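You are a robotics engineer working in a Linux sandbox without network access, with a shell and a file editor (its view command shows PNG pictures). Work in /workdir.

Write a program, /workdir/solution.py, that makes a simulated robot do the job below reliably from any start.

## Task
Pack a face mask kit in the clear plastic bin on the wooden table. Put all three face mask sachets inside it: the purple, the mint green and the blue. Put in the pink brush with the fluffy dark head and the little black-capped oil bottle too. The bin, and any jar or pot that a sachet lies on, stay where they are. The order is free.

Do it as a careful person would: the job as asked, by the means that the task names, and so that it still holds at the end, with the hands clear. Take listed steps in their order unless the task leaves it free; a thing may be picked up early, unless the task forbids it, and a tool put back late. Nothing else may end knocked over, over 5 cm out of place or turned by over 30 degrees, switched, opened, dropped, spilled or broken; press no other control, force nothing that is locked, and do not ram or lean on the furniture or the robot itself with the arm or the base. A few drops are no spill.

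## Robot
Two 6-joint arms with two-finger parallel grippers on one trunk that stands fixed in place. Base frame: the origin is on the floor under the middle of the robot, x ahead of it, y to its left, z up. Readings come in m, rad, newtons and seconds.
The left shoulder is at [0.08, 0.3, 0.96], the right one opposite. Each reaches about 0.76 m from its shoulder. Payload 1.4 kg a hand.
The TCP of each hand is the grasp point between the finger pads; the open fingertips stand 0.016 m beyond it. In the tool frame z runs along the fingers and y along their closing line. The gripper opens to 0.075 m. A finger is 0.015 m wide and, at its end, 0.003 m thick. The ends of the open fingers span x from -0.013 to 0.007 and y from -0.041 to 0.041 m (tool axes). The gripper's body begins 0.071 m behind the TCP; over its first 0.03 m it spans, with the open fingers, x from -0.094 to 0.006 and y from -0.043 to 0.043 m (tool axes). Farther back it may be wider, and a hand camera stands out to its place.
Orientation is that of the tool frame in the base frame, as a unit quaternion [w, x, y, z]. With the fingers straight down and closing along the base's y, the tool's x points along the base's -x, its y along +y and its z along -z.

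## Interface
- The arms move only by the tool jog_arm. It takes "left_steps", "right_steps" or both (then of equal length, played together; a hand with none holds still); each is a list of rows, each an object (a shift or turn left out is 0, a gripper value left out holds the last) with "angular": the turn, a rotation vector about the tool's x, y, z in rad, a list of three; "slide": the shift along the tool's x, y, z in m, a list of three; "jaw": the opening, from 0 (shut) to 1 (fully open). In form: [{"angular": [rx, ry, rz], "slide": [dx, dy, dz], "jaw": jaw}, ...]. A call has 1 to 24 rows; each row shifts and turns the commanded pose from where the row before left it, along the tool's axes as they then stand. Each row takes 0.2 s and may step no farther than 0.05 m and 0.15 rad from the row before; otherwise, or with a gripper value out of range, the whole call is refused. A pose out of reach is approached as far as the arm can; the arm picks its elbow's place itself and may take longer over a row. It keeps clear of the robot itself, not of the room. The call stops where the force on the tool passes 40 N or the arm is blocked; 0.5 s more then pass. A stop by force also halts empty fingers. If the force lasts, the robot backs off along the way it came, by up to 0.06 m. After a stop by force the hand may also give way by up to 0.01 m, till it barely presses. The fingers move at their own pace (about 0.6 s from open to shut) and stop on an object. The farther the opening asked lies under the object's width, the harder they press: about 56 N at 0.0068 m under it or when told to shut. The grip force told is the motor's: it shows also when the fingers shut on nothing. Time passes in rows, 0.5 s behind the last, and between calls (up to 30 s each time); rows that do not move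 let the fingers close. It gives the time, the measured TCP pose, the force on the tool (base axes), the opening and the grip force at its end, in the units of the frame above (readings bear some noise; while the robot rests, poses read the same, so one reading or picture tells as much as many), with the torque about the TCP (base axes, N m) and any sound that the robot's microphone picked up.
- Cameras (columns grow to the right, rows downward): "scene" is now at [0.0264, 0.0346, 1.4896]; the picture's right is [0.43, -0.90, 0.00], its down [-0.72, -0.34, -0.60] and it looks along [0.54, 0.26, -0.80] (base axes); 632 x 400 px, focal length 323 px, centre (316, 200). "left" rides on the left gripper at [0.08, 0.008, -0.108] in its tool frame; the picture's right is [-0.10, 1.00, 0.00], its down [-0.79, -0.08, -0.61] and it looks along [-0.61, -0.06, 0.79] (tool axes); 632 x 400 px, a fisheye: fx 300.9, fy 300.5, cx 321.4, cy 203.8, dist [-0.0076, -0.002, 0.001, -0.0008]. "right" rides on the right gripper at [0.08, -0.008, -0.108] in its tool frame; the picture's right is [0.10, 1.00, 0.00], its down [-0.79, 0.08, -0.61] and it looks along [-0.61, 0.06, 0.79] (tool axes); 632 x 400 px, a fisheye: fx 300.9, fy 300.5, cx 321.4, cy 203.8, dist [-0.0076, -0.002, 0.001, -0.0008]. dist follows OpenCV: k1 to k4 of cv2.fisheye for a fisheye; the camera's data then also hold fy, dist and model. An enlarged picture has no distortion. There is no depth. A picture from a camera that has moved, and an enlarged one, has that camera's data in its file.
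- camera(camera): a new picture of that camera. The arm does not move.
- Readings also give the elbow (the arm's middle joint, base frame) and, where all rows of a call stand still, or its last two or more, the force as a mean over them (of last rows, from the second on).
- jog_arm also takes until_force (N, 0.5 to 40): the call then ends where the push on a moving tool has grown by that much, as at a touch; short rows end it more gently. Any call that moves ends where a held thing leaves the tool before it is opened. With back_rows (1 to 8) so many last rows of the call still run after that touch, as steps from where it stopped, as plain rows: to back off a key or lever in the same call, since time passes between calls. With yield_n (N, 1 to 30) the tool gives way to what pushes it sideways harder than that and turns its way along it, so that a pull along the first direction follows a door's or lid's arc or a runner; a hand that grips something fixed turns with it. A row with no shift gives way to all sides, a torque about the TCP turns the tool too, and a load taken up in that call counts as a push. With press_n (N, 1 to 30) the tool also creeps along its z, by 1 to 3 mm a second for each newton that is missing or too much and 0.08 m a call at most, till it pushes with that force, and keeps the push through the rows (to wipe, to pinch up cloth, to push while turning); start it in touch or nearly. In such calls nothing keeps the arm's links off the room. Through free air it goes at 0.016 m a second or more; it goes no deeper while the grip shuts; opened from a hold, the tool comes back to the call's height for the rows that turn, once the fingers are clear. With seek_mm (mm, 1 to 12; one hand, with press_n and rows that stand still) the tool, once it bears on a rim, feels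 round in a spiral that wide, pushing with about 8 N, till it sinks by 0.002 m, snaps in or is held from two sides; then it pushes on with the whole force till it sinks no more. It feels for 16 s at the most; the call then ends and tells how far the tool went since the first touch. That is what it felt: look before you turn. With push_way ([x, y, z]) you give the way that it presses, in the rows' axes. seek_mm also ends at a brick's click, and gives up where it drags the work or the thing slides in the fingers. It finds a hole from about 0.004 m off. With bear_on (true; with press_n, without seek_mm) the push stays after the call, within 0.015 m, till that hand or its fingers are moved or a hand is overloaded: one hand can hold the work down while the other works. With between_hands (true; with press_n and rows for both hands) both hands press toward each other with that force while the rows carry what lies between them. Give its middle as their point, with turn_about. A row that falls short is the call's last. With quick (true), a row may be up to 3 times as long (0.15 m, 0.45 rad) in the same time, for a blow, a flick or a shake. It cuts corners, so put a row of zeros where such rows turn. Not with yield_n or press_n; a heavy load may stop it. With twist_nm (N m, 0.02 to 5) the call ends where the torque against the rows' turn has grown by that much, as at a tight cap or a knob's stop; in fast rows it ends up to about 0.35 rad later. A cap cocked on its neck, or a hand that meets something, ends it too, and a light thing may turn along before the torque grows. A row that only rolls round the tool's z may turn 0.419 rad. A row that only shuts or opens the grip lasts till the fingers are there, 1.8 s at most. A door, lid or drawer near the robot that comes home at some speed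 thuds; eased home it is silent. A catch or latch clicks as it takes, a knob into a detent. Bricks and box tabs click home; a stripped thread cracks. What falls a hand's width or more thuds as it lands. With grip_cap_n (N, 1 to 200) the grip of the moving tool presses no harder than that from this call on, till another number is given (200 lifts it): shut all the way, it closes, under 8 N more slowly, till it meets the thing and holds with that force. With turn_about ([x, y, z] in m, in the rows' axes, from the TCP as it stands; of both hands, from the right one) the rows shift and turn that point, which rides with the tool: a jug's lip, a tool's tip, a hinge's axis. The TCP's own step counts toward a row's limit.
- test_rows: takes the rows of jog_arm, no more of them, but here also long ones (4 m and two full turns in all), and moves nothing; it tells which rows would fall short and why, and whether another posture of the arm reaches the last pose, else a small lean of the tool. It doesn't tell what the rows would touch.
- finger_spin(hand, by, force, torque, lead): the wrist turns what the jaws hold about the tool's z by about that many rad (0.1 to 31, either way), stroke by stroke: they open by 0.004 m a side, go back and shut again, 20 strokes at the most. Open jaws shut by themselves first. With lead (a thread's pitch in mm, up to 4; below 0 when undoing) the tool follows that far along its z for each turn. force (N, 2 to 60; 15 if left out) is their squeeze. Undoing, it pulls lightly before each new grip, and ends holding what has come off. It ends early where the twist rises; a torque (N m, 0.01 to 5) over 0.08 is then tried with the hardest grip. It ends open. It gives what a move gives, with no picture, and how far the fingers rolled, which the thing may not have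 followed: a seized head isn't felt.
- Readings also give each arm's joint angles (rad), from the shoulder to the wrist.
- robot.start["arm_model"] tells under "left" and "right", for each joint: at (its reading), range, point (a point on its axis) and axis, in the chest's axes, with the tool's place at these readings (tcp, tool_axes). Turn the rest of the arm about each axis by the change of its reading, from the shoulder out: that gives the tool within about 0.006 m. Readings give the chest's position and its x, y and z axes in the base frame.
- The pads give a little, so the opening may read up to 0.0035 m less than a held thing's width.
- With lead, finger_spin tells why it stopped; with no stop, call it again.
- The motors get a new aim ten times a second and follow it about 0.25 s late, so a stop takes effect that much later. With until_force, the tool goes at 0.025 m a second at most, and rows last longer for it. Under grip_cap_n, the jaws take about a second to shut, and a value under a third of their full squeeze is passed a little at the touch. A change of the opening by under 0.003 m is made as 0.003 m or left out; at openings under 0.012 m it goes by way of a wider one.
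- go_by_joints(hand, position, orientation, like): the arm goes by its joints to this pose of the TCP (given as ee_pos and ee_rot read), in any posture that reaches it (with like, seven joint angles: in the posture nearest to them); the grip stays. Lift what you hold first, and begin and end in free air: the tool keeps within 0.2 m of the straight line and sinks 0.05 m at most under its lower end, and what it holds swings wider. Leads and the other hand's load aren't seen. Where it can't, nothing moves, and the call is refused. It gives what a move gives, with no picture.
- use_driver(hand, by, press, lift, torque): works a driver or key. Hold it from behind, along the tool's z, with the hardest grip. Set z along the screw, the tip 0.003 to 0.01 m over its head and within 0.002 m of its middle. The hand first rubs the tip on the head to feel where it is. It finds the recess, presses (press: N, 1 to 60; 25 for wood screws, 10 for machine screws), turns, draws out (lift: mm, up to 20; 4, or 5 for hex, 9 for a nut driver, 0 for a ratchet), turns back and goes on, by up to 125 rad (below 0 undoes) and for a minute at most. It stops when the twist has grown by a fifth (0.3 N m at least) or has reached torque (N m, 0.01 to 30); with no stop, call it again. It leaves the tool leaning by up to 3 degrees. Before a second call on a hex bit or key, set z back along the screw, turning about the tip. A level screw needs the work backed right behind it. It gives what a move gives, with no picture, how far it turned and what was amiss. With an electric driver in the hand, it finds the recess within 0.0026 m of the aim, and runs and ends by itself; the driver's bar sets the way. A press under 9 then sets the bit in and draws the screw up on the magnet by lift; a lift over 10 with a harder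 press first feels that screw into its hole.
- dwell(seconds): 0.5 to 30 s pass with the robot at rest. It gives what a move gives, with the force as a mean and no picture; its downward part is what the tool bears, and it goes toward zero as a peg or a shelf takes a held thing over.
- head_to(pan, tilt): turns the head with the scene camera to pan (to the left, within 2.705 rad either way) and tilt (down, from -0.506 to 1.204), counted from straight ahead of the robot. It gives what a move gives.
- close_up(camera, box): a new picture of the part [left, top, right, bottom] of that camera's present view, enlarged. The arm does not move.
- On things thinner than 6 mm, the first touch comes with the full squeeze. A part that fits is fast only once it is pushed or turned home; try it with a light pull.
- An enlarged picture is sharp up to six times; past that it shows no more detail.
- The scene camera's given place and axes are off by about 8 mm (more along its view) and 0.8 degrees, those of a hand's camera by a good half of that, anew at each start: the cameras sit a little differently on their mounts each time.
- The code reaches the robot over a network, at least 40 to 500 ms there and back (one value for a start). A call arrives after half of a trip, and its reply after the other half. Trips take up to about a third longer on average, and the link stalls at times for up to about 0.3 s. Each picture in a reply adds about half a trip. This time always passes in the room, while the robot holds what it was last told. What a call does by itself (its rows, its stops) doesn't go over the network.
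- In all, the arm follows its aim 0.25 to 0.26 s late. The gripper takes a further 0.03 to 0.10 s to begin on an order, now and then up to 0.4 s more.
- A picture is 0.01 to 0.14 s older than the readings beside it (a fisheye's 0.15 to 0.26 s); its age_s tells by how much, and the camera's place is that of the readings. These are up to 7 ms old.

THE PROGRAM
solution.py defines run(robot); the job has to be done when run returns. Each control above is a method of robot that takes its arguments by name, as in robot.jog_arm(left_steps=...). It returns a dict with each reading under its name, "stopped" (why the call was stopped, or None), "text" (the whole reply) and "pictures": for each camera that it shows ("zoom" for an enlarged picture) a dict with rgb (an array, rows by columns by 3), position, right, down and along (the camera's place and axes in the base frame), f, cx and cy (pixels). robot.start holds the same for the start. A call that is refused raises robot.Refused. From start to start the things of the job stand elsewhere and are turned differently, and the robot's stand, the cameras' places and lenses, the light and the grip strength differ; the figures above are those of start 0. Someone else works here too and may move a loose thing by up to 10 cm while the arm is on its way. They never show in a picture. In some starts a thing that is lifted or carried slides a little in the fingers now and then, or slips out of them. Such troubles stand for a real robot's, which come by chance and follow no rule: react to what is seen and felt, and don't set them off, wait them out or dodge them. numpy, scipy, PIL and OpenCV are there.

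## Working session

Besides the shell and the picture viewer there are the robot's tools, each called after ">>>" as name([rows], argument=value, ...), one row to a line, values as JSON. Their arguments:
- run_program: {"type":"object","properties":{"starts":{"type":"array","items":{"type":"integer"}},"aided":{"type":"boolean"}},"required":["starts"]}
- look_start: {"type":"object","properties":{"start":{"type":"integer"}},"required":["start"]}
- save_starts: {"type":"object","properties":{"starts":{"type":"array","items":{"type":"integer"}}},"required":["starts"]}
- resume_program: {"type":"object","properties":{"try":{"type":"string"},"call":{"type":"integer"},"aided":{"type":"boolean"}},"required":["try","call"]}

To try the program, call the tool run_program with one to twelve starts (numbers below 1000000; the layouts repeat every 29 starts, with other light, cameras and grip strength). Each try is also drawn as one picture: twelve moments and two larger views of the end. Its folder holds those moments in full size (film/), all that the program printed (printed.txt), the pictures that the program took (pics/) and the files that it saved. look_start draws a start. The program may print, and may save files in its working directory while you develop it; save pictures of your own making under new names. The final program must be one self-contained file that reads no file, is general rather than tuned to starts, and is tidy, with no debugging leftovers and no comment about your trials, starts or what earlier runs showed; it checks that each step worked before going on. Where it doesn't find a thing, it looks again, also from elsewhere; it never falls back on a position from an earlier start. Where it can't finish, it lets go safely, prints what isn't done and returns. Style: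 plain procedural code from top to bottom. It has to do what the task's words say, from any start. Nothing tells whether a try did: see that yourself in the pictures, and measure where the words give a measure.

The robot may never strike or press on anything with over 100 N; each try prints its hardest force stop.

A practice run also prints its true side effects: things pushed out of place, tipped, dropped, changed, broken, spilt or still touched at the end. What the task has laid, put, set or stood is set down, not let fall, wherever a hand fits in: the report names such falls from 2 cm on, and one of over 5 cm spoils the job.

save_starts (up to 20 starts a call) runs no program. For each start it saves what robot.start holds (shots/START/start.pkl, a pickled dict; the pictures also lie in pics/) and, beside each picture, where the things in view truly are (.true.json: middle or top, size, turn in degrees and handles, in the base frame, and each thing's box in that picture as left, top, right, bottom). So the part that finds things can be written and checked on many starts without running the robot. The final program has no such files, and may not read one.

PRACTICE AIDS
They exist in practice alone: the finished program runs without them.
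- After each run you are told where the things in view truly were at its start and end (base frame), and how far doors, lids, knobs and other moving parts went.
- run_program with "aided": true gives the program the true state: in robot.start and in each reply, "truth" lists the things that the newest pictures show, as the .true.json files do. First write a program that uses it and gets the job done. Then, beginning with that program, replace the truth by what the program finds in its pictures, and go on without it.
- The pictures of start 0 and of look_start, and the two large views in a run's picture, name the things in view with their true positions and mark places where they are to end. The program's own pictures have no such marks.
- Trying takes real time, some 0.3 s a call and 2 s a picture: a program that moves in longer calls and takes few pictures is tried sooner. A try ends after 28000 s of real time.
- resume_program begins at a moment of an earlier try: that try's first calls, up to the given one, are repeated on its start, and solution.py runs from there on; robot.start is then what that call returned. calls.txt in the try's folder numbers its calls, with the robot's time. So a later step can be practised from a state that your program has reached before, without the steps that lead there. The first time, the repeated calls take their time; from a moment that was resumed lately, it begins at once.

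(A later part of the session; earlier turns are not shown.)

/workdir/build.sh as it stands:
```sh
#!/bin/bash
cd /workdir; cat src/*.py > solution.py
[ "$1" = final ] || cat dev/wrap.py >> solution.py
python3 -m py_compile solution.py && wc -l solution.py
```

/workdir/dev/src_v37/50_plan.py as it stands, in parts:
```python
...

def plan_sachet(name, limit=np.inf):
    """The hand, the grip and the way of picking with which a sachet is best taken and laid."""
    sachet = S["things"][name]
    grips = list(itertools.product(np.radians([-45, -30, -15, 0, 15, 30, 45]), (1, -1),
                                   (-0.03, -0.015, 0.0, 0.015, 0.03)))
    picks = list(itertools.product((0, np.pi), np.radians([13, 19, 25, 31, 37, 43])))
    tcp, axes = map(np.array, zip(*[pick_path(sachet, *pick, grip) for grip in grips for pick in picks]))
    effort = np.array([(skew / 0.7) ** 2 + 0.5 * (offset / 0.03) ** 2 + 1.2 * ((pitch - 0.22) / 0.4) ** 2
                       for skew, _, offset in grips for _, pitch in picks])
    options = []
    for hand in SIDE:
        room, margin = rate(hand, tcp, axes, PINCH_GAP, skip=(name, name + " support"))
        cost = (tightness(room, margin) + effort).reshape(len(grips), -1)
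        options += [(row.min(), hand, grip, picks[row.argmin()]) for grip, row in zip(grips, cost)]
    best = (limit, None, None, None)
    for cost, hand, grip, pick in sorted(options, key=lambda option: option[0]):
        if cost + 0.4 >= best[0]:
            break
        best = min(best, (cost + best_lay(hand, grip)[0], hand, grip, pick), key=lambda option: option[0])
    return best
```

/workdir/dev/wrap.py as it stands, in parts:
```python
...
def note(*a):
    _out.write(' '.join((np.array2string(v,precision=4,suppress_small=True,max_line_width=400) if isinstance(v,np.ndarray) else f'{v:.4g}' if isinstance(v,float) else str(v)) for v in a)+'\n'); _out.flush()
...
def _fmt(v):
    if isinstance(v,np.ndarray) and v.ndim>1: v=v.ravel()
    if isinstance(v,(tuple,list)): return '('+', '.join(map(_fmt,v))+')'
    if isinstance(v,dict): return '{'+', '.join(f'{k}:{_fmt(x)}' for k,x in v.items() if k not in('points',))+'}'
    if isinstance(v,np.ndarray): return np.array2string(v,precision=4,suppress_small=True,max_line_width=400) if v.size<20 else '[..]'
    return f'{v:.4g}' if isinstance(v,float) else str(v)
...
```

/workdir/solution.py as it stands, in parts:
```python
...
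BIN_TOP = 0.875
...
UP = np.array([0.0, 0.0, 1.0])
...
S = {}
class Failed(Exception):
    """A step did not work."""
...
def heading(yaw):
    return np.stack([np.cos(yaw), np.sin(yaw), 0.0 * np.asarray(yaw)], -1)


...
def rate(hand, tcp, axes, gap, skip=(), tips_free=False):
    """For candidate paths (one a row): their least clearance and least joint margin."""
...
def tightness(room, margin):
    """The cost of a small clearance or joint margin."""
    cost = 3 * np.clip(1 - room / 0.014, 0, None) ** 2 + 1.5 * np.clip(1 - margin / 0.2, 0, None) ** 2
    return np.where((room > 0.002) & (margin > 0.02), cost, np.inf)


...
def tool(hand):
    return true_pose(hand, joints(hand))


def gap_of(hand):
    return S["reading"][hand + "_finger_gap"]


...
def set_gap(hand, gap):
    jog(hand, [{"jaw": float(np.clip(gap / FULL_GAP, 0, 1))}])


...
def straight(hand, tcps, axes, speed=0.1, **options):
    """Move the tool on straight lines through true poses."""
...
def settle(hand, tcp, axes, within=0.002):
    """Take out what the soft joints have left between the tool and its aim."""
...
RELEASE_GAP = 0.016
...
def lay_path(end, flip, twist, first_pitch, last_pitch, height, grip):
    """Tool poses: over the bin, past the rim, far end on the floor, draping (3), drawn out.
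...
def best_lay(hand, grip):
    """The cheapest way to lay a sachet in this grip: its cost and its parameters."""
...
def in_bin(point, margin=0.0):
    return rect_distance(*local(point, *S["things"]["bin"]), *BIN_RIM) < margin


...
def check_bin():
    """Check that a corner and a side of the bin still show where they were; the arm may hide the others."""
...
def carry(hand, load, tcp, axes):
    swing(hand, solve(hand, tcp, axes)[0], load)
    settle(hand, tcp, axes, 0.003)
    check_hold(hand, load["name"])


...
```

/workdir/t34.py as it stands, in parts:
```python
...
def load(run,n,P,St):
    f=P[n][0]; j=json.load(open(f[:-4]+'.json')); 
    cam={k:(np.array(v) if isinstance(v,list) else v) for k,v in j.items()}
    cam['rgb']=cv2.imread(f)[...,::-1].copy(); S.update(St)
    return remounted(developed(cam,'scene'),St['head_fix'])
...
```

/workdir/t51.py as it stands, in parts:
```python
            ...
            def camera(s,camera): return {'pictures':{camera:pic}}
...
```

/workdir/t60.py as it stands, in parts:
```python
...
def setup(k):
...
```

```bash
cd /workdir && cat > dev/spy_lay.py <<'E'


def _rep(hand,label):
    r=S["robot"].camera(camera="scene"); p,A=tool(hand)
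    note('REP',label,'tcp',p,'gap',gap_of(hand),'grip',S["reading"][hand+"_grip_force"],'F',np.array(S["reading"][hand+"_contact_force"]))
    for t in r.get('truth',[]):
        if 'sachet' in t['name'] and in_bin(np.array(t['centre']),0.02):
            note('REP     ',t['centre'],[c[2] for c in t.get('corners',[])],t.get('top_z'))
def lay_sachet(hand, load):
    cost, way = best_lay(hand, load["grip"])
    note('REP ====',load['name'],hand,_fmt(load['grip']),_fmt(way),cost)
    if cost == np.inf:
        raise Failed("no way to lay it was found")
    tcp, axes = lay_path(*way, load["grip"])
    carry(hand, load, tcp[0], axes[0]); _rep(hand,'over')
    check_bin()
    straight(hand, tcp[1], axes[1], 0.06)
    straight(hand, tcp[2], axes[2], 0.06); _rep(hand,'touch')
    straight(hand, tcp[3:6], axes[3:6], 0.06)
    settle(hand, tcp[5], axes[5], 0.004); _rep(hand,'draped')
    set_gap(hand, RELEASE_GAP); _rep(hand,'open')
    straight(hand, tcp[6], axes[6], 0.06); _rep(hand,'out')
E
cat src/*.py dev/spy_lay.py dev/wrap.py > solution.py && python3 -m py_compile solution.py && echo ok
```

```text
ok
```

>>> run_program(starts=[9379,9382], aided=true)

```text
start 9379: the program ran to its end; ended at 413 s after 214 calls; force stops 0; side effects: none; picture: runs/038_start9379/film.png
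truly, at the start (base frame, m): face mask sachet middle [0.555, -0.23, 0.855], turned -90.0 degrees; clear organiser bin middle [0.503, 0.049, 0.837], turned 0.0 degrees; face mask sachet middle [0.655, 0.18, 0.897], turned -90.0 degrees; face mask sachet middle [0.475, 0.23, 0.855], turned -90.0 degrees; makeup brush middle [0.403, 0.32, 0.816], turned -5.0 degrees; oil dropper bottle middle [0.365, -0.2, 0.84], turned -90.0 degrees; lid middle [0.365, -0.2, 0.874], turned -90.0 degrees; lid middle [0.475, 0.23, 0.848], turned -90.0 degrees; face cream jar middle [0.475, 0.23, 0.825], turned -90.0 degrees; lid middle [0.555, -0.23, 0.848], turned -90.0 degrees; clay mask jar middle [0.555, -0.23, 0.825], turned -90.0 degrees; cotton bud pot middle [0.655, 0.18, 0.848], turned -90.0 degrees
truly, at the end (base frame, m): face mask sachet middle [0.502, 0.06, 0.816]; clear organiser bin middle [0.503, 0.049, 0.837], turned 0.0 degrees; face mask sachet middle [0.503, 0.06, 0.811]; face mask sachet middle [0.503, 0.04, 0.806]; makeup brush middle [0.498, 0.049, 0.836], turned 62.0 degrees; oil dropper bottle middle [0.547, -0.033, 0.847], turned -13.0 degrees; lid middle [0.555, -0.23, 0.848], turned -89.0 degrees; clay mask jar middle [0.555, -0.23, 0.825], turned -89.0 degrees
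The kit is packed.

start 9382: the program ran to its end; ended at 408 s after 229 calls; force stops 0; side effects: face mask sachet was let fall 2 cm into its place; picture: runs/038_start9382/film.png
truly, at the start (base frame, m): face mask sachet middle [0.61, -0.054, 0.855], turned -90.0 degrees; clear organiser bin middle [0.529, 0.195, 0.837], turned 171.0 degrees; face mask sachet middle [0.71, 0.356, 0.897], turned -90.0 degrees; face mask sachet middle [0.53, 0.406, 0.855], turned -90.0 degrees; makeup brush middle [0.45, 0.526, 0.816], turned -2.0 degrees; oil dropper bottle middle [0.42, -0.024, 0.84], turned -90.0 degrees; face cream jar middle [0.53, 0.406, 0.825], turned -90.0 degrees; lid middle [0.42, -0.024, 0.874], turned -90.0 degrees; cotton bud pot middle [0.71, 0.356, 0.847], turned -90.0 degrees; clay mask jar middle [0.61, -0.054, 0.825], turned -90.0 degrees
truly, at the end (base frame, m): face mask sachet middle [0.528, 0.184, 0.816]; clear organiser bin middle [0.529, 0.195, 0.837], turned 171.0 degrees; face mask sachet middle [0.528, 0.184, 0.812]; face mask sachet middle [0.53, 0.204, 0.806]; makeup brush middle [0.535, 0.167, 0.823], turned 47.0 degrees; oil dropper bottle middle [0.5, 0.282, 0.847], turned -164.0 degrees
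The kit is packed.
```

```bash
cd /workdir && cp dev/solution_v37.py solution.py; grep -h REP runs/038_start9382/log.txt | cut -c5-170; echo; grep -h REP runs/038_start9379/log.txt | cut -c5-170
```

```text
==== blue left (-0.2622, 1, 0.000263) (0, 1, -0.75, 0.9599, 1.344, 0.044) 0.5382
over tcp [0.4969 0.201  1.0441] gap 0.002 grip 9.6 F [ 1.1 -1.3  1.6]
     [0.512, 0.216, 0.988] [0.915, 0.913, 1.056, 1.058] 1.06
touch tcp [0.5324 0.2122 0.9425] gap 0.002 grip 9.5 F [-8.9  4.4 -2.3]
     [0.536, 0.23, 0.885] [0.814, 0.809, 0.952, 0.958] 0.959
draped tcp [0.5206 0.1502 0.8478] gap 0.0018 grip 9.9 F [ 0.1 -0.4 -2.2]
     [0.526, 0.196, 0.82] [0.807, 0.807, 0.859, 0.863] 0.864
open tcp [0.5219 0.1498 0.8498] gap 0.0158 grip 0 F [ 5.3 -3.  -0.9]
     [0.53, 0.207, 0.815] [0.807, 0.807, 0.842, 0.844] 0.847
out tcp [0.5206 0.1443 0.9187] gap 0.0158 grip 0 F [-1.6  1.3 -1. ]
     [0.53, 0.204, 0.806] [0.807, 0.807, 0.806, 0.806] 0.809
==== mint left (0.2541, -1, -0.001408) (3.142, 1, 0.75, 0.9599, 1.152, 0.044) 0.1033
over tcp [0.4964 0.1994 1.0427] gap 0.002 grip 8.7 F [-7.7  0.3 -3.6]
     [0.513, 0.181, 0.982] [0.909, 1.053, 1.05, 0.906] 1.055
     [0.53, 0.204, 0.806] [0.807, 0.804, 0.806, 0.806] 0.809
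touch tcp [0.5246 0.1658 0.9462] gap 0.002 grip 7.8 F [-13.2   0.8  -3. ]
     [0.528, 0.145, 0.884] [0.956, 0.955, 0.825, 0.842] 0.957
     [0.53, 0.204, 0.806] [0.807, 0.804, 0.807, 0.807] 0.807
draped tcp [0.5353 0.2298 0.8534] gap 0.002 grip 8.5 F [ 4.3 -0.4  1.4]
     [0.53, 0.175, 0.832] [0.864, 0.86, 0.806, 0.806] 0.866
     [0.53, 0.204, 0.806] [0.807, 0.804, 0.806, 0.806] 0.809
open tcp [0.5344 0.2312 0.8519] gap 0.016 grip 0 F [-5.1 -1.   0.3]
     [0.529, 0.181, 0.823] [0.86, 0.861, 0.812, 0.813] 0.863
     [0.53, 0.204, 0.806] [0.807, 0.804, 0.806, 0.806] 0.809
out tcp [0.5321 0.235  0.9005] gap 0.016 grip 0.4 F [ 0.6 -1.1 -2.1]
     [0.527, 0.177, 0.837] [0.885, 0.884, 0.807, 0.807] 0.887
     [0.53, 0.204, 0.806] [0.807, 0.804, 0.806, 0.806] 0.809
==== purple left (0.2551, -1, 0.01356) (3.142, 1, 0.75, 0.9599, 1.152, 0.044) 0.0005752
over tcp [0.5093 0.2093 1.0451] gap 0.002 grip 9.2 F [1.3 0.8 2.7]
     [0.518, 0.184, 0.982] [0.91, 1.054, 1.049, 0.905] 1.056
     [0.528, 0.184, 0.812] [0.822, 0.824, 0.811, 0.811] 0.827
     [0.53, 0.204, 0.806] [0.807, 0.806, 0.807, 0.806] 0.807
touch tcp [0.539  0.1632 0.9477] gap 0.002 grip 9.5 F [-14.4   0.4  -3.7]
     [0.53, 0.141, 0.886] [0.861, 0.956, 0.953, 0.862] 0.958
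     [0.528, 0.184, 0.812] [0.822, 0.824, 0.811, 0.811] 0.827
     [0.53, 0.204, 0.806] [0.807, 0.806, 0.807, 0.806] 0.807
draped tcp [0.5472 0.2288 0.8515] gap 0.002 grip 9.6 F [-2.4  0.7 -1.5]
     [0.529, 0.176, 0.831] [0.859, 0.855, 0.813, 0.813] 0.861
     [0.528, 0.184, 0.812] [0.822, 0.824, 0.809, 0.81] 0.827
     [0.53, 0.204, 0.806] [0.807, 0.806, 0.807, 0.806] 0.807
open tcp [0.5472 0.2288 0.8515] gap 0.0158 grip 0.2 F [ 1.3  0.7 -1. ]
     [0.529, 0.181, 0.823] [0.856, 0.856, 0.813, 0.813] 0.858
     [0.528, 0.184, 0.812] [0.822, 0.824, 0.809, 0.809] 0.827
     [0.53, 0.204, 0.806] [0.807, 0.806, 0.807, 0.806] 0.807
out tcp [0.5499 0.2304 0.9213] gap 0.0158 grip 0.1 F [-5.4 -0.8 -2.3]
     [0.528, 0.184, 0.816] [0.825, 0.827, 0.813, 0.813] 0.83
     [0.528, 0.184, 0.812] [0.821, 0.823, 0.809, 0.809] 0.826
     [0.53, 0.204, 0.806] [0.807, 0.806, 0.807, 0.806] 0.807

==== blue left (0.5252, -1, -0.001242) (3.142, 1, 0.75, 0.9599, 1.344, 0.044) 0.5981
over tcp [0.4667 0.0444 1.0469] gap 0.0019 grip 10.2 F [-0.8  1.   1.3]
     [0.482, 0.036, 0.989] [0.914, 1.061, 1.059, 0.912] 1.062
touch tcp [0.4972 0.0271 0.9379] gap 0.0019 grip 9.8 F [-8.4  4.4 -1.3]
     [0.503, 0.012, 0.88] [0.82, 0.951, 0.951, 0.821] 0.953
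draped tcp [0.4995 0.0944 0.8524] gap 0.0019 grip 10.3 F [0.9 0.1 1.3]
     [0.506, 0.051, 0.823] [0.807, 0.868, 0.868, 0.807] 0.869
open tcp [0.5016 0.0938 0.8533] gap 0.0158 grip 0.2 F [0.4 0.7 0.3]
     [0.507, 0.047, 0.823] [0.807, 0.865, 0.864, 0.807] 0.867
out tcp [0.4942 0.1017 0.9003] gap 0.0158 grip 0 F [-1.1  0.  -1.9]
     [0.503, 0.04, 0.806] [0.807, 0.804, 0.804, 0.807] 0.807
==== mint left (-0.783, 1, -0.0003156) (0, 1, -0.75, 0.9599, 1.344, 0.044) 0.05817
over tcp [0.4654 0.0493 1.0435] gap 0.0019 grip 9.3 F [-0.9  1.5 -1. ]
     [0.487, 0.066, 0.984] [0.914, 0.908, 1.05, 1.056] 1.058
     [0.503, 0.04, 0.806] [0.804, 0.804, 0.804, 0.807] 0.807
touch tcp [0.497  0.0774 0.9435] gap 0.0019 grip 9.7 F [-1.3  0.9  1.1]
     [0.505, 0.1, 0.884] [0.828, 0.841, 0.95, 0.956] 0.958
     [0.503, 0.04, 0.806] [0.804, 0.804, 0.804, 0.807] 0.807
draped tcp [0.4979 0.0124 0.8523] gap 0.0019 grip 9.2 F [ 7.8 -8.6 -1.8]
     [0.502, 0.064, 0.823] [0.864, 0.81, 0.81, 0.863] 0.865
     [0.503, 0.04, 0.806] [0.804, 0.804, 0.807, 0.807] 0.807
open tcp [0.4988 0.0137 0.8523] gap 0.0158 grip 0.1 F [ 4.2 -4.4 -0.4]
     [0.502, 0.063, 0.823] [0.863, 0.81, 0.81, 0.86] 0.865
     [0.503, 0.04, 0.806] [0.804, 0.804, 0.807, 0.807] 0.807
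out tcp [0.4961 0.0095 0.9087] gap 0.0158 grip 0.1 F [-0.5  1.  -1.3]
     [0.503, 0.06, 0.813] [0.827, 0.81, 0.81, 0.824] 0.83
     [0.503, 0.04, 0.806] [0.804, 0.804, 0.806, 0.807] 0.807
==== purple right (-0.265, 1, 0.01515) (0, 1, -0.75, 0.9599, 1.344, 0.044) 0.0861
over tcp [0.4537 0.0604 1.0436] gap 0.0019 grip 9.2 F [-6.2 -6.7 -4.6]
     [0.484, 0.073, 0.982] [0.908, 0.911, 1.05, 1.048] 1.052
     [0.503, 0.06, 0.813] [0.827, 0.81, 0.81, 0.824] 0.83
     [0.503, 0.04, 0.806] [0.804, 0.804, 0.806, 0.807] 0.807
touch tcp [0.4811 0.0815 0.9529] gap 0.0019 grip 9.3 F [-8.7 -4.4 -1.7]
     [0.497, 0.112, 0.891] [0.961, 0.819, 0.815, 0.958] 0.963
     [0.503, 0.06, 0.813] [0.827, 0.81, 0.81, 0.824] 0.83
     [0.503, 0.04, 0.806] [0.804, 0.804, 0.806, 0.807] 0.807
draped tcp [0.4828 0.0136 0.8584] gap 0.0019 grip 8.5 F [1.7 0.7 2.6]
     [0.501, 0.064, 0.827] [0.865, 0.812, 0.813, 0.868] 0.869
     [0.503, 0.06, 0.812] [0.827, 0.807, 0.807, 0.824] 0.83
     [0.503, 0.04, 0.806] [0.804, 0.804, 0.806, 0.807] 0.807
open tcp [0.4818 0.0117 0.8569] gap 0.0158 grip 0.1 F [-2.4 -2.4  0.7]
     [0.501, 0.063, 0.826] [0.863, 0.812, 0.813, 0.862] 0.865
     [0.503, 0.06, 0.812] [0.827, 0.808, 0.809, 0.824] 0.83
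     [0.503, 0.04, 0.806] [0.804, 0.804, 0.806, 0.807] 0.807
out tcp [0.4797 0.0074 0.8997] gap 0.0158 grip 0.1 F [-4.9 -3.5 -2.8]
     [0.502, 0.06, 0.816] [0.83, 0.812, 0.814, 0.827] 0.833
     [0.503, 0.06, 0.812] [0.826, 0.808, 0.809, 0.822] 0.829
     [0.503, 0.04, 0.806] [0.804, 0.804, 0.806, 0.807] 0.807
```

```bash
cd /workdir && python3 - <<'E'
p='src/50_plan.py'
s=open(p).read()
old='''def plan_sachet(name, limit=np.inf):'''
new='''def draw_out_path(hand, tcp, axes, ahead):
    """Tool poses from the release back, as far as there is room, and up: the sachet's end slips off low."""
    backs = np.arange(0.024, 0.005, -0.003)
    low = tcp + 0.004 * UP - backs[:, None] * ahead
    paths = np.stack([low, low * [1, 1, 0] + (BIN_TOP + 0.04) * UP], 1)
    room, margin = rate(hand, paths, np.broadcast_to(axes, (len(backs), 2, 3, 3)), RELEASE_GAP)
    return paths[np.argmin(np.minimum(tightness(room, margin), 9) - 100 * backs + 9 * (room < 0.005) * backs / 0.024)]


def plan_sachet(name, limit=np.inf):'''
assert old in s
open('dev/tmp_plan.py','w').write(s.replace(old,new))
E
cat src/10* src/20* src/30* src/40* src/45* dev/tmp_plan.py src/60* src/65* src/70* > solution.py
cat > t61.py <<'E'
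from t60 import *
def one(k):
    T,bo=setup(k); out=[]
    for n in ('blue','mint','purple'):
        c,h,g,pk=M.plan_sachet(n); T.pop(n); cl,w=M.best_lay(h,g)
        tcp,axes=M.lay_path(*w,g); ahead=M.heading(T['bin'][2]+w[0])
        backs=np.arange(0.024,0.005,-0.006); low=tcp[5]+0.004*M.UP-backs[:,None]*ahead
        paths=np.stack([low,low*[1,1,0]+(M.BIN_TOP+0.04)*M.UP],1)
        room,mg=M.rate(h,paths,np.broadcast_to(axes[5],(len(backs),2,3,3)),M.RELEASE_GAP)
        out.append(f'{n[0]} {np.round(room*1e3).astype(int)} m{mg.min():.2f}')
        S['packed'].add(n)
        if n=='blue': T['bottle']=(np.r_[bo,0.845],M.UP); S['packed'].add('bottle')
    return k,' | '.join(out)
if __name__=='__main__':
    for x in Pool(2).map(one,D): print(*x)
E
timeout 550 python3 t61.py; cp dev/solution_v37.py solution.py
```

```text
9369 b [ 2  4  9 13] m0.80 | m [ 2  4  7 11] m0.39 | p [16 19 21 21] m0.50
9370 b [ 2  4  9 13] m0.62 | m [18 21 21 22] m0.32 | p [ 6  7  9 12] m0.19
9371 b [-1  3  6 11] m0.83 | m [ 8 10 13 13] m0.16 | p [ 9 10 12 14] m0.54
9373 b [ 1  7 10 13] m0.27 | m [13 17 17 18] m0.24 | p [11 12 12 12] m0.22
9375 b [ 2  4  9 13] m0.38 | m [13 17 17 18] m0.47 | p [16 19 21 21] m0.47
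9377 b [ 2  4  9 13] m0.58 | m [11 14 14 15] m0.56 | p [16 19 21 21] m0.38
9379 b [ 2  4  9 13] m0.60 | m [ 9 13 18 22] m0.11 | p [ 4  6  7 10] m0.15
9381 b [-1  3  6 11] m0.33 | m [ 9 13 15 17] m0.26 | p [ 4  8 11 14] m0.14
9382 b [ 2  4  9 13] m0.23 | m [11 14 14 15] m0.37 | p [ 6 10 14 18] m0.22
9383 b [ 1  7 10 13] m0.47 | m [ 9 13 13 13] m0.52 | p [16 18 19 21] m0.27
9384 b [-1  3  6 11] m0.58 | m [ 9 10 11 14] m0.61 | p [16 19 21 21] m0.28
9385 b [ 2  4  9 13] m0.52 | m [ 4  6  9 12] m0.57 | p [ 6  8 11 13] m0.21
```

```bash
cd /workdir && python3 - <<'E'
p='src/50_plan.py'
s=open(p).read()
old='''def plan_sachet(name, limit=np.inf):'''
new='''def draw_out_path(hand, tcp, axes, end):
    """Tool poses that go back from the release, as far as there is room, and up; so the sachet slips off low."""
    low = tcp + 0.003 * UP - np.arange(0.006, 0.025, 0.003)[:, None] * heading(S["things"]["bin"][2] + end)
    paths = np.stack([low, low * [1, 1, 0] + (BIN_TOP + 0.04) * UP], 1)
    room, _ = rate(hand, paths, np.broadcast_to(axes, paths.shape + (3,)), RELEASE_GAP)
    return paths[np.flatnonzero(room > 0.008).max(initial=0)], [axes, axes]


def plan_sachet(name, limit=np.inf):'''
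assert old in s
open(p,'w').write(s.replace(old,new))
p='src/70_job.py'
s=open(p).read()
old='''    straight(hand, tcp[6], axes[6], 0.06)
'''
new='''    straight(hand, *draw_out_path(hand, tcp[5], axes[5], way[0]), 0.06)
'''
assert old in s
open(p,'w').write(s.replace(old,new))
p='dev/spy_lay.py'
s=open(p).read()
s=s.replace('''    straight(hand, tcp[6], axes[6], 0.06); _rep(hand,'out')''','''    P=draw_out_path(hand, tcp[5], axes[5], way[0]); note('REP back',np.linalg.norm((P[0][0]-tcp[5])[:2]))
    straight(hand, *P, 0.06); _rep(hand,'out')''')
open(p,'w').write(s)
E
cat src/*.py dev/spy_lay.py dev/wrap.py > solution.py && python3 -m py_compile solution.py && echo ok
```

```text
ok
```

>>> run_program(starts=[9379,9382,9371,9385], aided=true)

```text
start 9379: the program ran to its end; ended at 423 s after 228 calls; force stops 0; side effects: none; picture: runs/039_start9379/film.png
truly, at the start (base frame, m): face mask sachet middle [0.555, -0.23, 0.855], turned -90.0 degrees; clear organiser bin middle [0.503, 0.049, 0.837], turned 0.0 degrees; face mask sachet middle [0.655, 0.18, 0.897], turned -90.0 degrees; face mask sachet middle [0.475, 0.23, 0.855], turned -90.0 degrees; makeup brush middle [0.403, 0.32, 0.816], turned -5.0 degrees; oil dropper bottle middle [0.365, -0.2, 0.84], turned -90.0 degrees; lid middle [0.365, -0.2, 0.874], turned -90.0 degrees; lid middle [0.475, 0.23, 0.848], turned -90.0 degrees; face cream jar middle [0.475, 0.23, 0.825], turned -90.0 degrees; lid middle [0.555, -0.23, 0.848], turned -90.0 degrees; clay mask jar middle [0.555, -0.23, 0.825], turned -90.0 degrees; cotton bud pot middle [0.655, 0.18, 0.848], turned -90.0 degrees
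truly, at the end (base frame, m): face mask sachet middle [0.502, 0.06, 0.816]; clear organiser bin middle [0.503, 0.049, 0.837], turned 0.0 degrees; face mask sachet middle [0.502, 0.06, 0.812]; face mask sachet middle [0.502, 0.041, 0.806]; makeup brush middle [0.498, 0.049, 0.836], turned 62.0 degrees; oil dropper bottle middle [0.549, -0.032, 0.847], turned -15.0 degrees; lid middle [0.556, -0.23, 0.848], turned -90.0 degrees; clay mask jar middle [0.556, -0.23, 0.825], turned -90.0 degrees
The kit is packed.

start 9382: the program ran to its end; ended at 406 s after 228 calls; force stops 0; side effects: none; picture: runs/039_start9382/film.png
truly, at the start (base frame, m): face mask sachet middle [0.61, -0.054, 0.855], turned -90.0 degrees; clear organiser bin middle [0.529, 0.195, 0.837], turned 171.0 degrees; face mask sachet middle [0.71, 0.356, 0.897], turned -90.0 degrees; face mask sachet middle [0.53, 0.406, 0.855], turned -90.0 degrees; makeup brush middle [0.45, 0.526, 0.816], turned -2.0 degrees; oil dropper bottle middle [0.42, -0.024, 0.84], turned -90.0 degrees; face cream jar middle [0.53, 0.406, 0.825], turned -90.0 degrees; lid middle [0.42, -0.024, 0.874], turned -90.0 degrees; cotton bud pot middle [0.71, 0.356, 0.847], turned -90.0 degrees; clay mask jar middle [0.61, -0.054, 0.825], turned -90.0 degrees
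truly, at the end (base frame, m): face mask sachet middle [0.528, 0.184, 0.816]; clear organiser bin middle [0.529, 0.195, 0.837], turned 171.0 degrees; face mask sachet middle [0.527, 0.184, 0.812]; face mask sachet middle [0.53, 0.204, 0.806]; makeup brush middle [0.535, 0.167, 0.823], turned 47.0 degrees; oil dropper bottle middle [0.499, 0.282, 0.847], turned -164.0 degrees
The kit is packed.

start 9371: the program ran to its end; ended at 453 s after 222 calls; force stops 0; side effects: none; picture: runs/039_start9371/film.png
truly, at the start (base frame, m): face mask sachet middle [0.562, -0.18, 0.855], turned -90.0 degrees; clear organiser bin middle [0.538, 0.021, 0.837], turned 167.0 degrees; face mask sachet middle [0.662, 0.23, 0.897], turned -90.0 degrees; face mask sachet middle [0.482, 0.28, 0.855], turned -90.0 degrees; makeup brush middle [0.389, 0.259, 0.816], turned 77.0 degrees; oil dropper bottle middle [0.372, -0.15, 0.84], turned -90.0 degrees; lid middle [0.482, 0.28, 0.848], turned -90.0 degrees; face cream jar middle [0.482, 0.28, 0.825], turned -90.0 degrees; lid middle [0.372, -0.15, 0.874], turned -90.0 degrees; lid middle [0.562, -0.18, 0.848], turned -90.0 degrees; clay mask jar middle [0.562, -0.18, 0.825], turned -90.0 degrees; cotton bud pot middle [0.662, 0.23, 0.848], turned -90.0 degrees
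truly, at the end (base frame, m): face mask sachet middle [0.539, 0.031, 0.814]; clear organiser bin middle [0.537, 0.021, 0.837], turned 167.0 degrees; face mask sachet middle [0.531, 0.022, 0.81]; face mask sachet middle [0.536, 0.012, 0.806]; makeup brush middle [0.549, 0.023, 0.831], turned -129.0 degrees; oil dropper bottle middle [0.561, -0.068, 0.847], turned -29.0 degrees; lid middle [0.561, -0.18, 0.848], turned -90.0 degrees; clay mask jar middle [0.561, -0.18, 0.825], turned -90.0 degrees
The kit is packed.

start 9385: the program ran to its end; ended at 382 s after 215 calls; force stops 0; side effects: none; picture: runs/039_start9385/film.png
truly, at the start (base frame, m): face mask sachet middle [0.61, -0.082, 0.855], turned -90.0 degrees; clear organiser bin middle [0.491, 0.136, 0.837], turned 148.0 degrees; face mask sachet middle [0.71, 0.328, 0.897], turned -90.0 degrees; face mask sachet middle [0.53, 0.378, 0.855], turned -90.0 degrees; makeup brush middle [0.447, 0.418, 0.816], turned 88.0 degrees; oil dropper bottle middle [0.42, -0.052, 0.84], turned -90.0 degrees; lid middle [0.53, 0.378, 0.848], turned -90.0 degrees; face cream jar middle [0.53, 0.378, 0.825], turned -90.0 degrees; lid middle [0.42, -0.052, 0.874], turned -90.0 degrees; lid middle [0.61, -0.082, 0.848], turned -90.0 degrees; clay mask jar middle [0.61, -0.082, 0.825], turned -90.0 degrees; cotton bud pot middle [0.71, 0.328, 0.847], turned -90.0 degrees
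truly, at the end (base frame, m): face mask sachet middle [0.494, 0.145, 0.817]; clear organiser bin middle [0.491, 0.136, 0.837], turned 148.0 degrees; face mask sachet middle [0.497, 0.145, 0.812]; face mask sachet middle [0.496, 0.144, 0.806]; makeup brush middle [0.498, 0.143, 0.831], turned -79.0 degrees; oil dropper bottle middle [0.414, 0.088, 0.845], turned -60.0 degrees
truly, parts that move: dial turns from 0 (shut) to 355 (open) degrees: 0 at the start, 0 to 0 on the way, 0 at the end
The kit is packed.
```

```bash
cd /workdir && ./build.sh final; for r in runs/039_*; do echo $r; grep -h -A1 -E "REP (====|open|back|out)" $r/log.txt | grep -v "over tcp" | grep -v '^--' | cut -c5-100 | sed 's/gap.*//' | tr '\n' ' ' | sed 's/====/\n/g; s/  */ /g'; echo; done
```

```text
1580 solution.py
runs/039_start9371

 blue left (0.5307, -1, -0.01414) (3.142, 1, 0.75, 0.9599, 1.344, 0.044) 0.6013 open tcp [0.5353 0.0716 0.8488] [0.536, 0.009, 0.816] [0.843, 0.845, 0.807, 0.807] 0.848 back 0.006 out tcp [0.5367 0.0743 0.8981] [0.536, 0.012, 0.806] [0.806, 0.806, 0.807, 0.805] 0.809 
 mint left (-0.5266, 1, 0.02975) (0, 1, -0.75, 0.9599, 1.344, 0.044) 0.148 open tcp [ 0.5001 -0.0061 0.8506] [0.533, 0.025, 0.821] [0.809, 0.809, 0.852, 0.852] 0.856 back 0.021 out tcp [ 0.4935 -0.0232 0.9282] [0.532, 0.023, 0.81] [0.81, 0.81, 0.809, 0.81] 0.813 
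 purple right (-0.2612, 1, 0.01513) (0, 1, -0.75, 0.9599, 1.344, 0.044) 0.1728 open tcp [ 0.5125 -0.0097 0.8541] [0.539, 0.036, 0.827] [0.807, 0.808, 0.867, 0.866] 0.869 back 0.024 out tcp [ 0.5051 -0.0291 0.9096] [0.539, 0.032, 0.816] [0.808, 0.808, 0.831, 0.833] 0.836 
runs/039_start9379

 blue left (0.5383, -1, 0.001595) (3.142, 1, 0.75, 0.9599, 1.344, 0.044) 0.6057 open tcp [0.5028 0.0971 0.852 ] [0.509, 0.048, 0.823] [0.807, 0.863, 0.863, 0.807] 0.866 back 0.006 out tcp [0.4977 0.1018 0.9011] [0.502, 0.041, 0.806] [0.807, 0.807, 0.807, 0.807] 0.807 
 mint left (-0.7859, 1, -0.0003346) (0, 1, -0.75, 0.9599, 1.344, 0.044) 0.05817 open tcp [0.4971 0.014 0.8524] [0.503, 0.064, 0.823] [0.861, 0.809, 0.811, 0.861] 0.864 back 0.018 out tcp [ 0.4964 -0.0025 0.909 ] [0.502, 0.06, 0.813] [0.829, 0.809, 0.81, 0.825] 0.832 
 purple right (-0.2589, 1, 0.01534) (0, 1, -0.75, 0.9599, 1.344, 0.044) 0.05817 open tcp [0.4845 0.014 0.8608] [0.502, 0.065, 0.83] [0.869, 0.814, 0.814, 0.869] 0.872 back 0.024 out tcp [ 0.4777 -0.0079 0.8978] [0.502, 0.06, 0.817] [0.832, 0.814, 0.814, 0.828] 0.835 
runs/039_start9382

 blue left (-0.2651, 1, -0.0007877) (0, 1, -0.75, 0.9599, 1.344, 0.044) 0.5382 open tcp [0.5205 0.1513 0.8463] [0.53, 0.207, 0.816] [0.807, 0.807, 0.844, 0.845] 0.848 back 0.012 out tcp [0.5208 0.1398 0.919 ] [0.53, 0.204, 0.806] [0.807, 0.807, 0.807, 0.807] 0.81 
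 mint left (0.2559, -1, -0.0005418) (3.142, 1, 0.75, 0.9599, 1.152, 0.044) 0.0005752 open tcp [0.5333 0.2303 0.8489] [0.528, 0.18, 0.819] [0.854, 0.854, 0.807, 0.807] 0.856 back 0.015 out tcp [0.5367 0.2459 0.9101] [0.527, 0.184, 0.812] [0.822, 0.825, 0.807, 0.808] 0.828 
 purple left (0.2553, -1, 0.0134) (3.142, 1, 0.75, 0.9599, 1.152, 0.044) 0.0005752 open tcp [0.5479 0.229 0.8522] [0.53, 0.181, 0.823] [0.857, 0.857, 0.812, 0.811] 0.859 back 0.021 out tcp [0.5534 0.2476 0.9259] [0.528, 0.183, 0.816] [0.826, 0.828, 0.812, 0.812] 0.831 
runs/039_start9385

 blue left (-0.2676, 1, -0.001447) (0, 1, -0.75, 0.9599, 1.344, 0.044) 0.5382 open tcp [0.4649 0.0957 0.8464] [0.496, 0.14, 0.82] [0.807, 0.807, 0.855, 0.856] 0.859 back 0.012 out tcp [0.4572 0.0871 0.9014] [0.495, 0.143, 0.806] [0.807, 0.807, 0.806, 0.806] 0.809 
 mint left (-0.2728, 1, 0.01316) (0, 1, -0.75, 0.9599, 1.344, 0.056) 0.5382 open tcp [0.4644 0.1178 0.8625] [0.501, 0.148, 0.829] [0.811, 0.811, 0.874, 0.873] 0.876 back 0.024 out tcp [0.4504 0.0984 0.9044] [0.497, 0.145, 0.813] [0.811, 0.811, 0.828, 0.826] 0.831 
 purple left (-0.0002694, 1, 0.01552) (0, 1, -0.75, 0.9599, 1.344, 0.044) 0.275 open tcp [0.4579 0.1139 0.8533] [0.499, 0.148, 0.828] [0.814, 0.814, 0.865, 0.866] 0.868 back 0.024 out tcp [0.446 0.0954 0.9129] [0.494, 0.145, 0.819] [0.815, 0.815, 0.836, 0.836] 0.839 
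```

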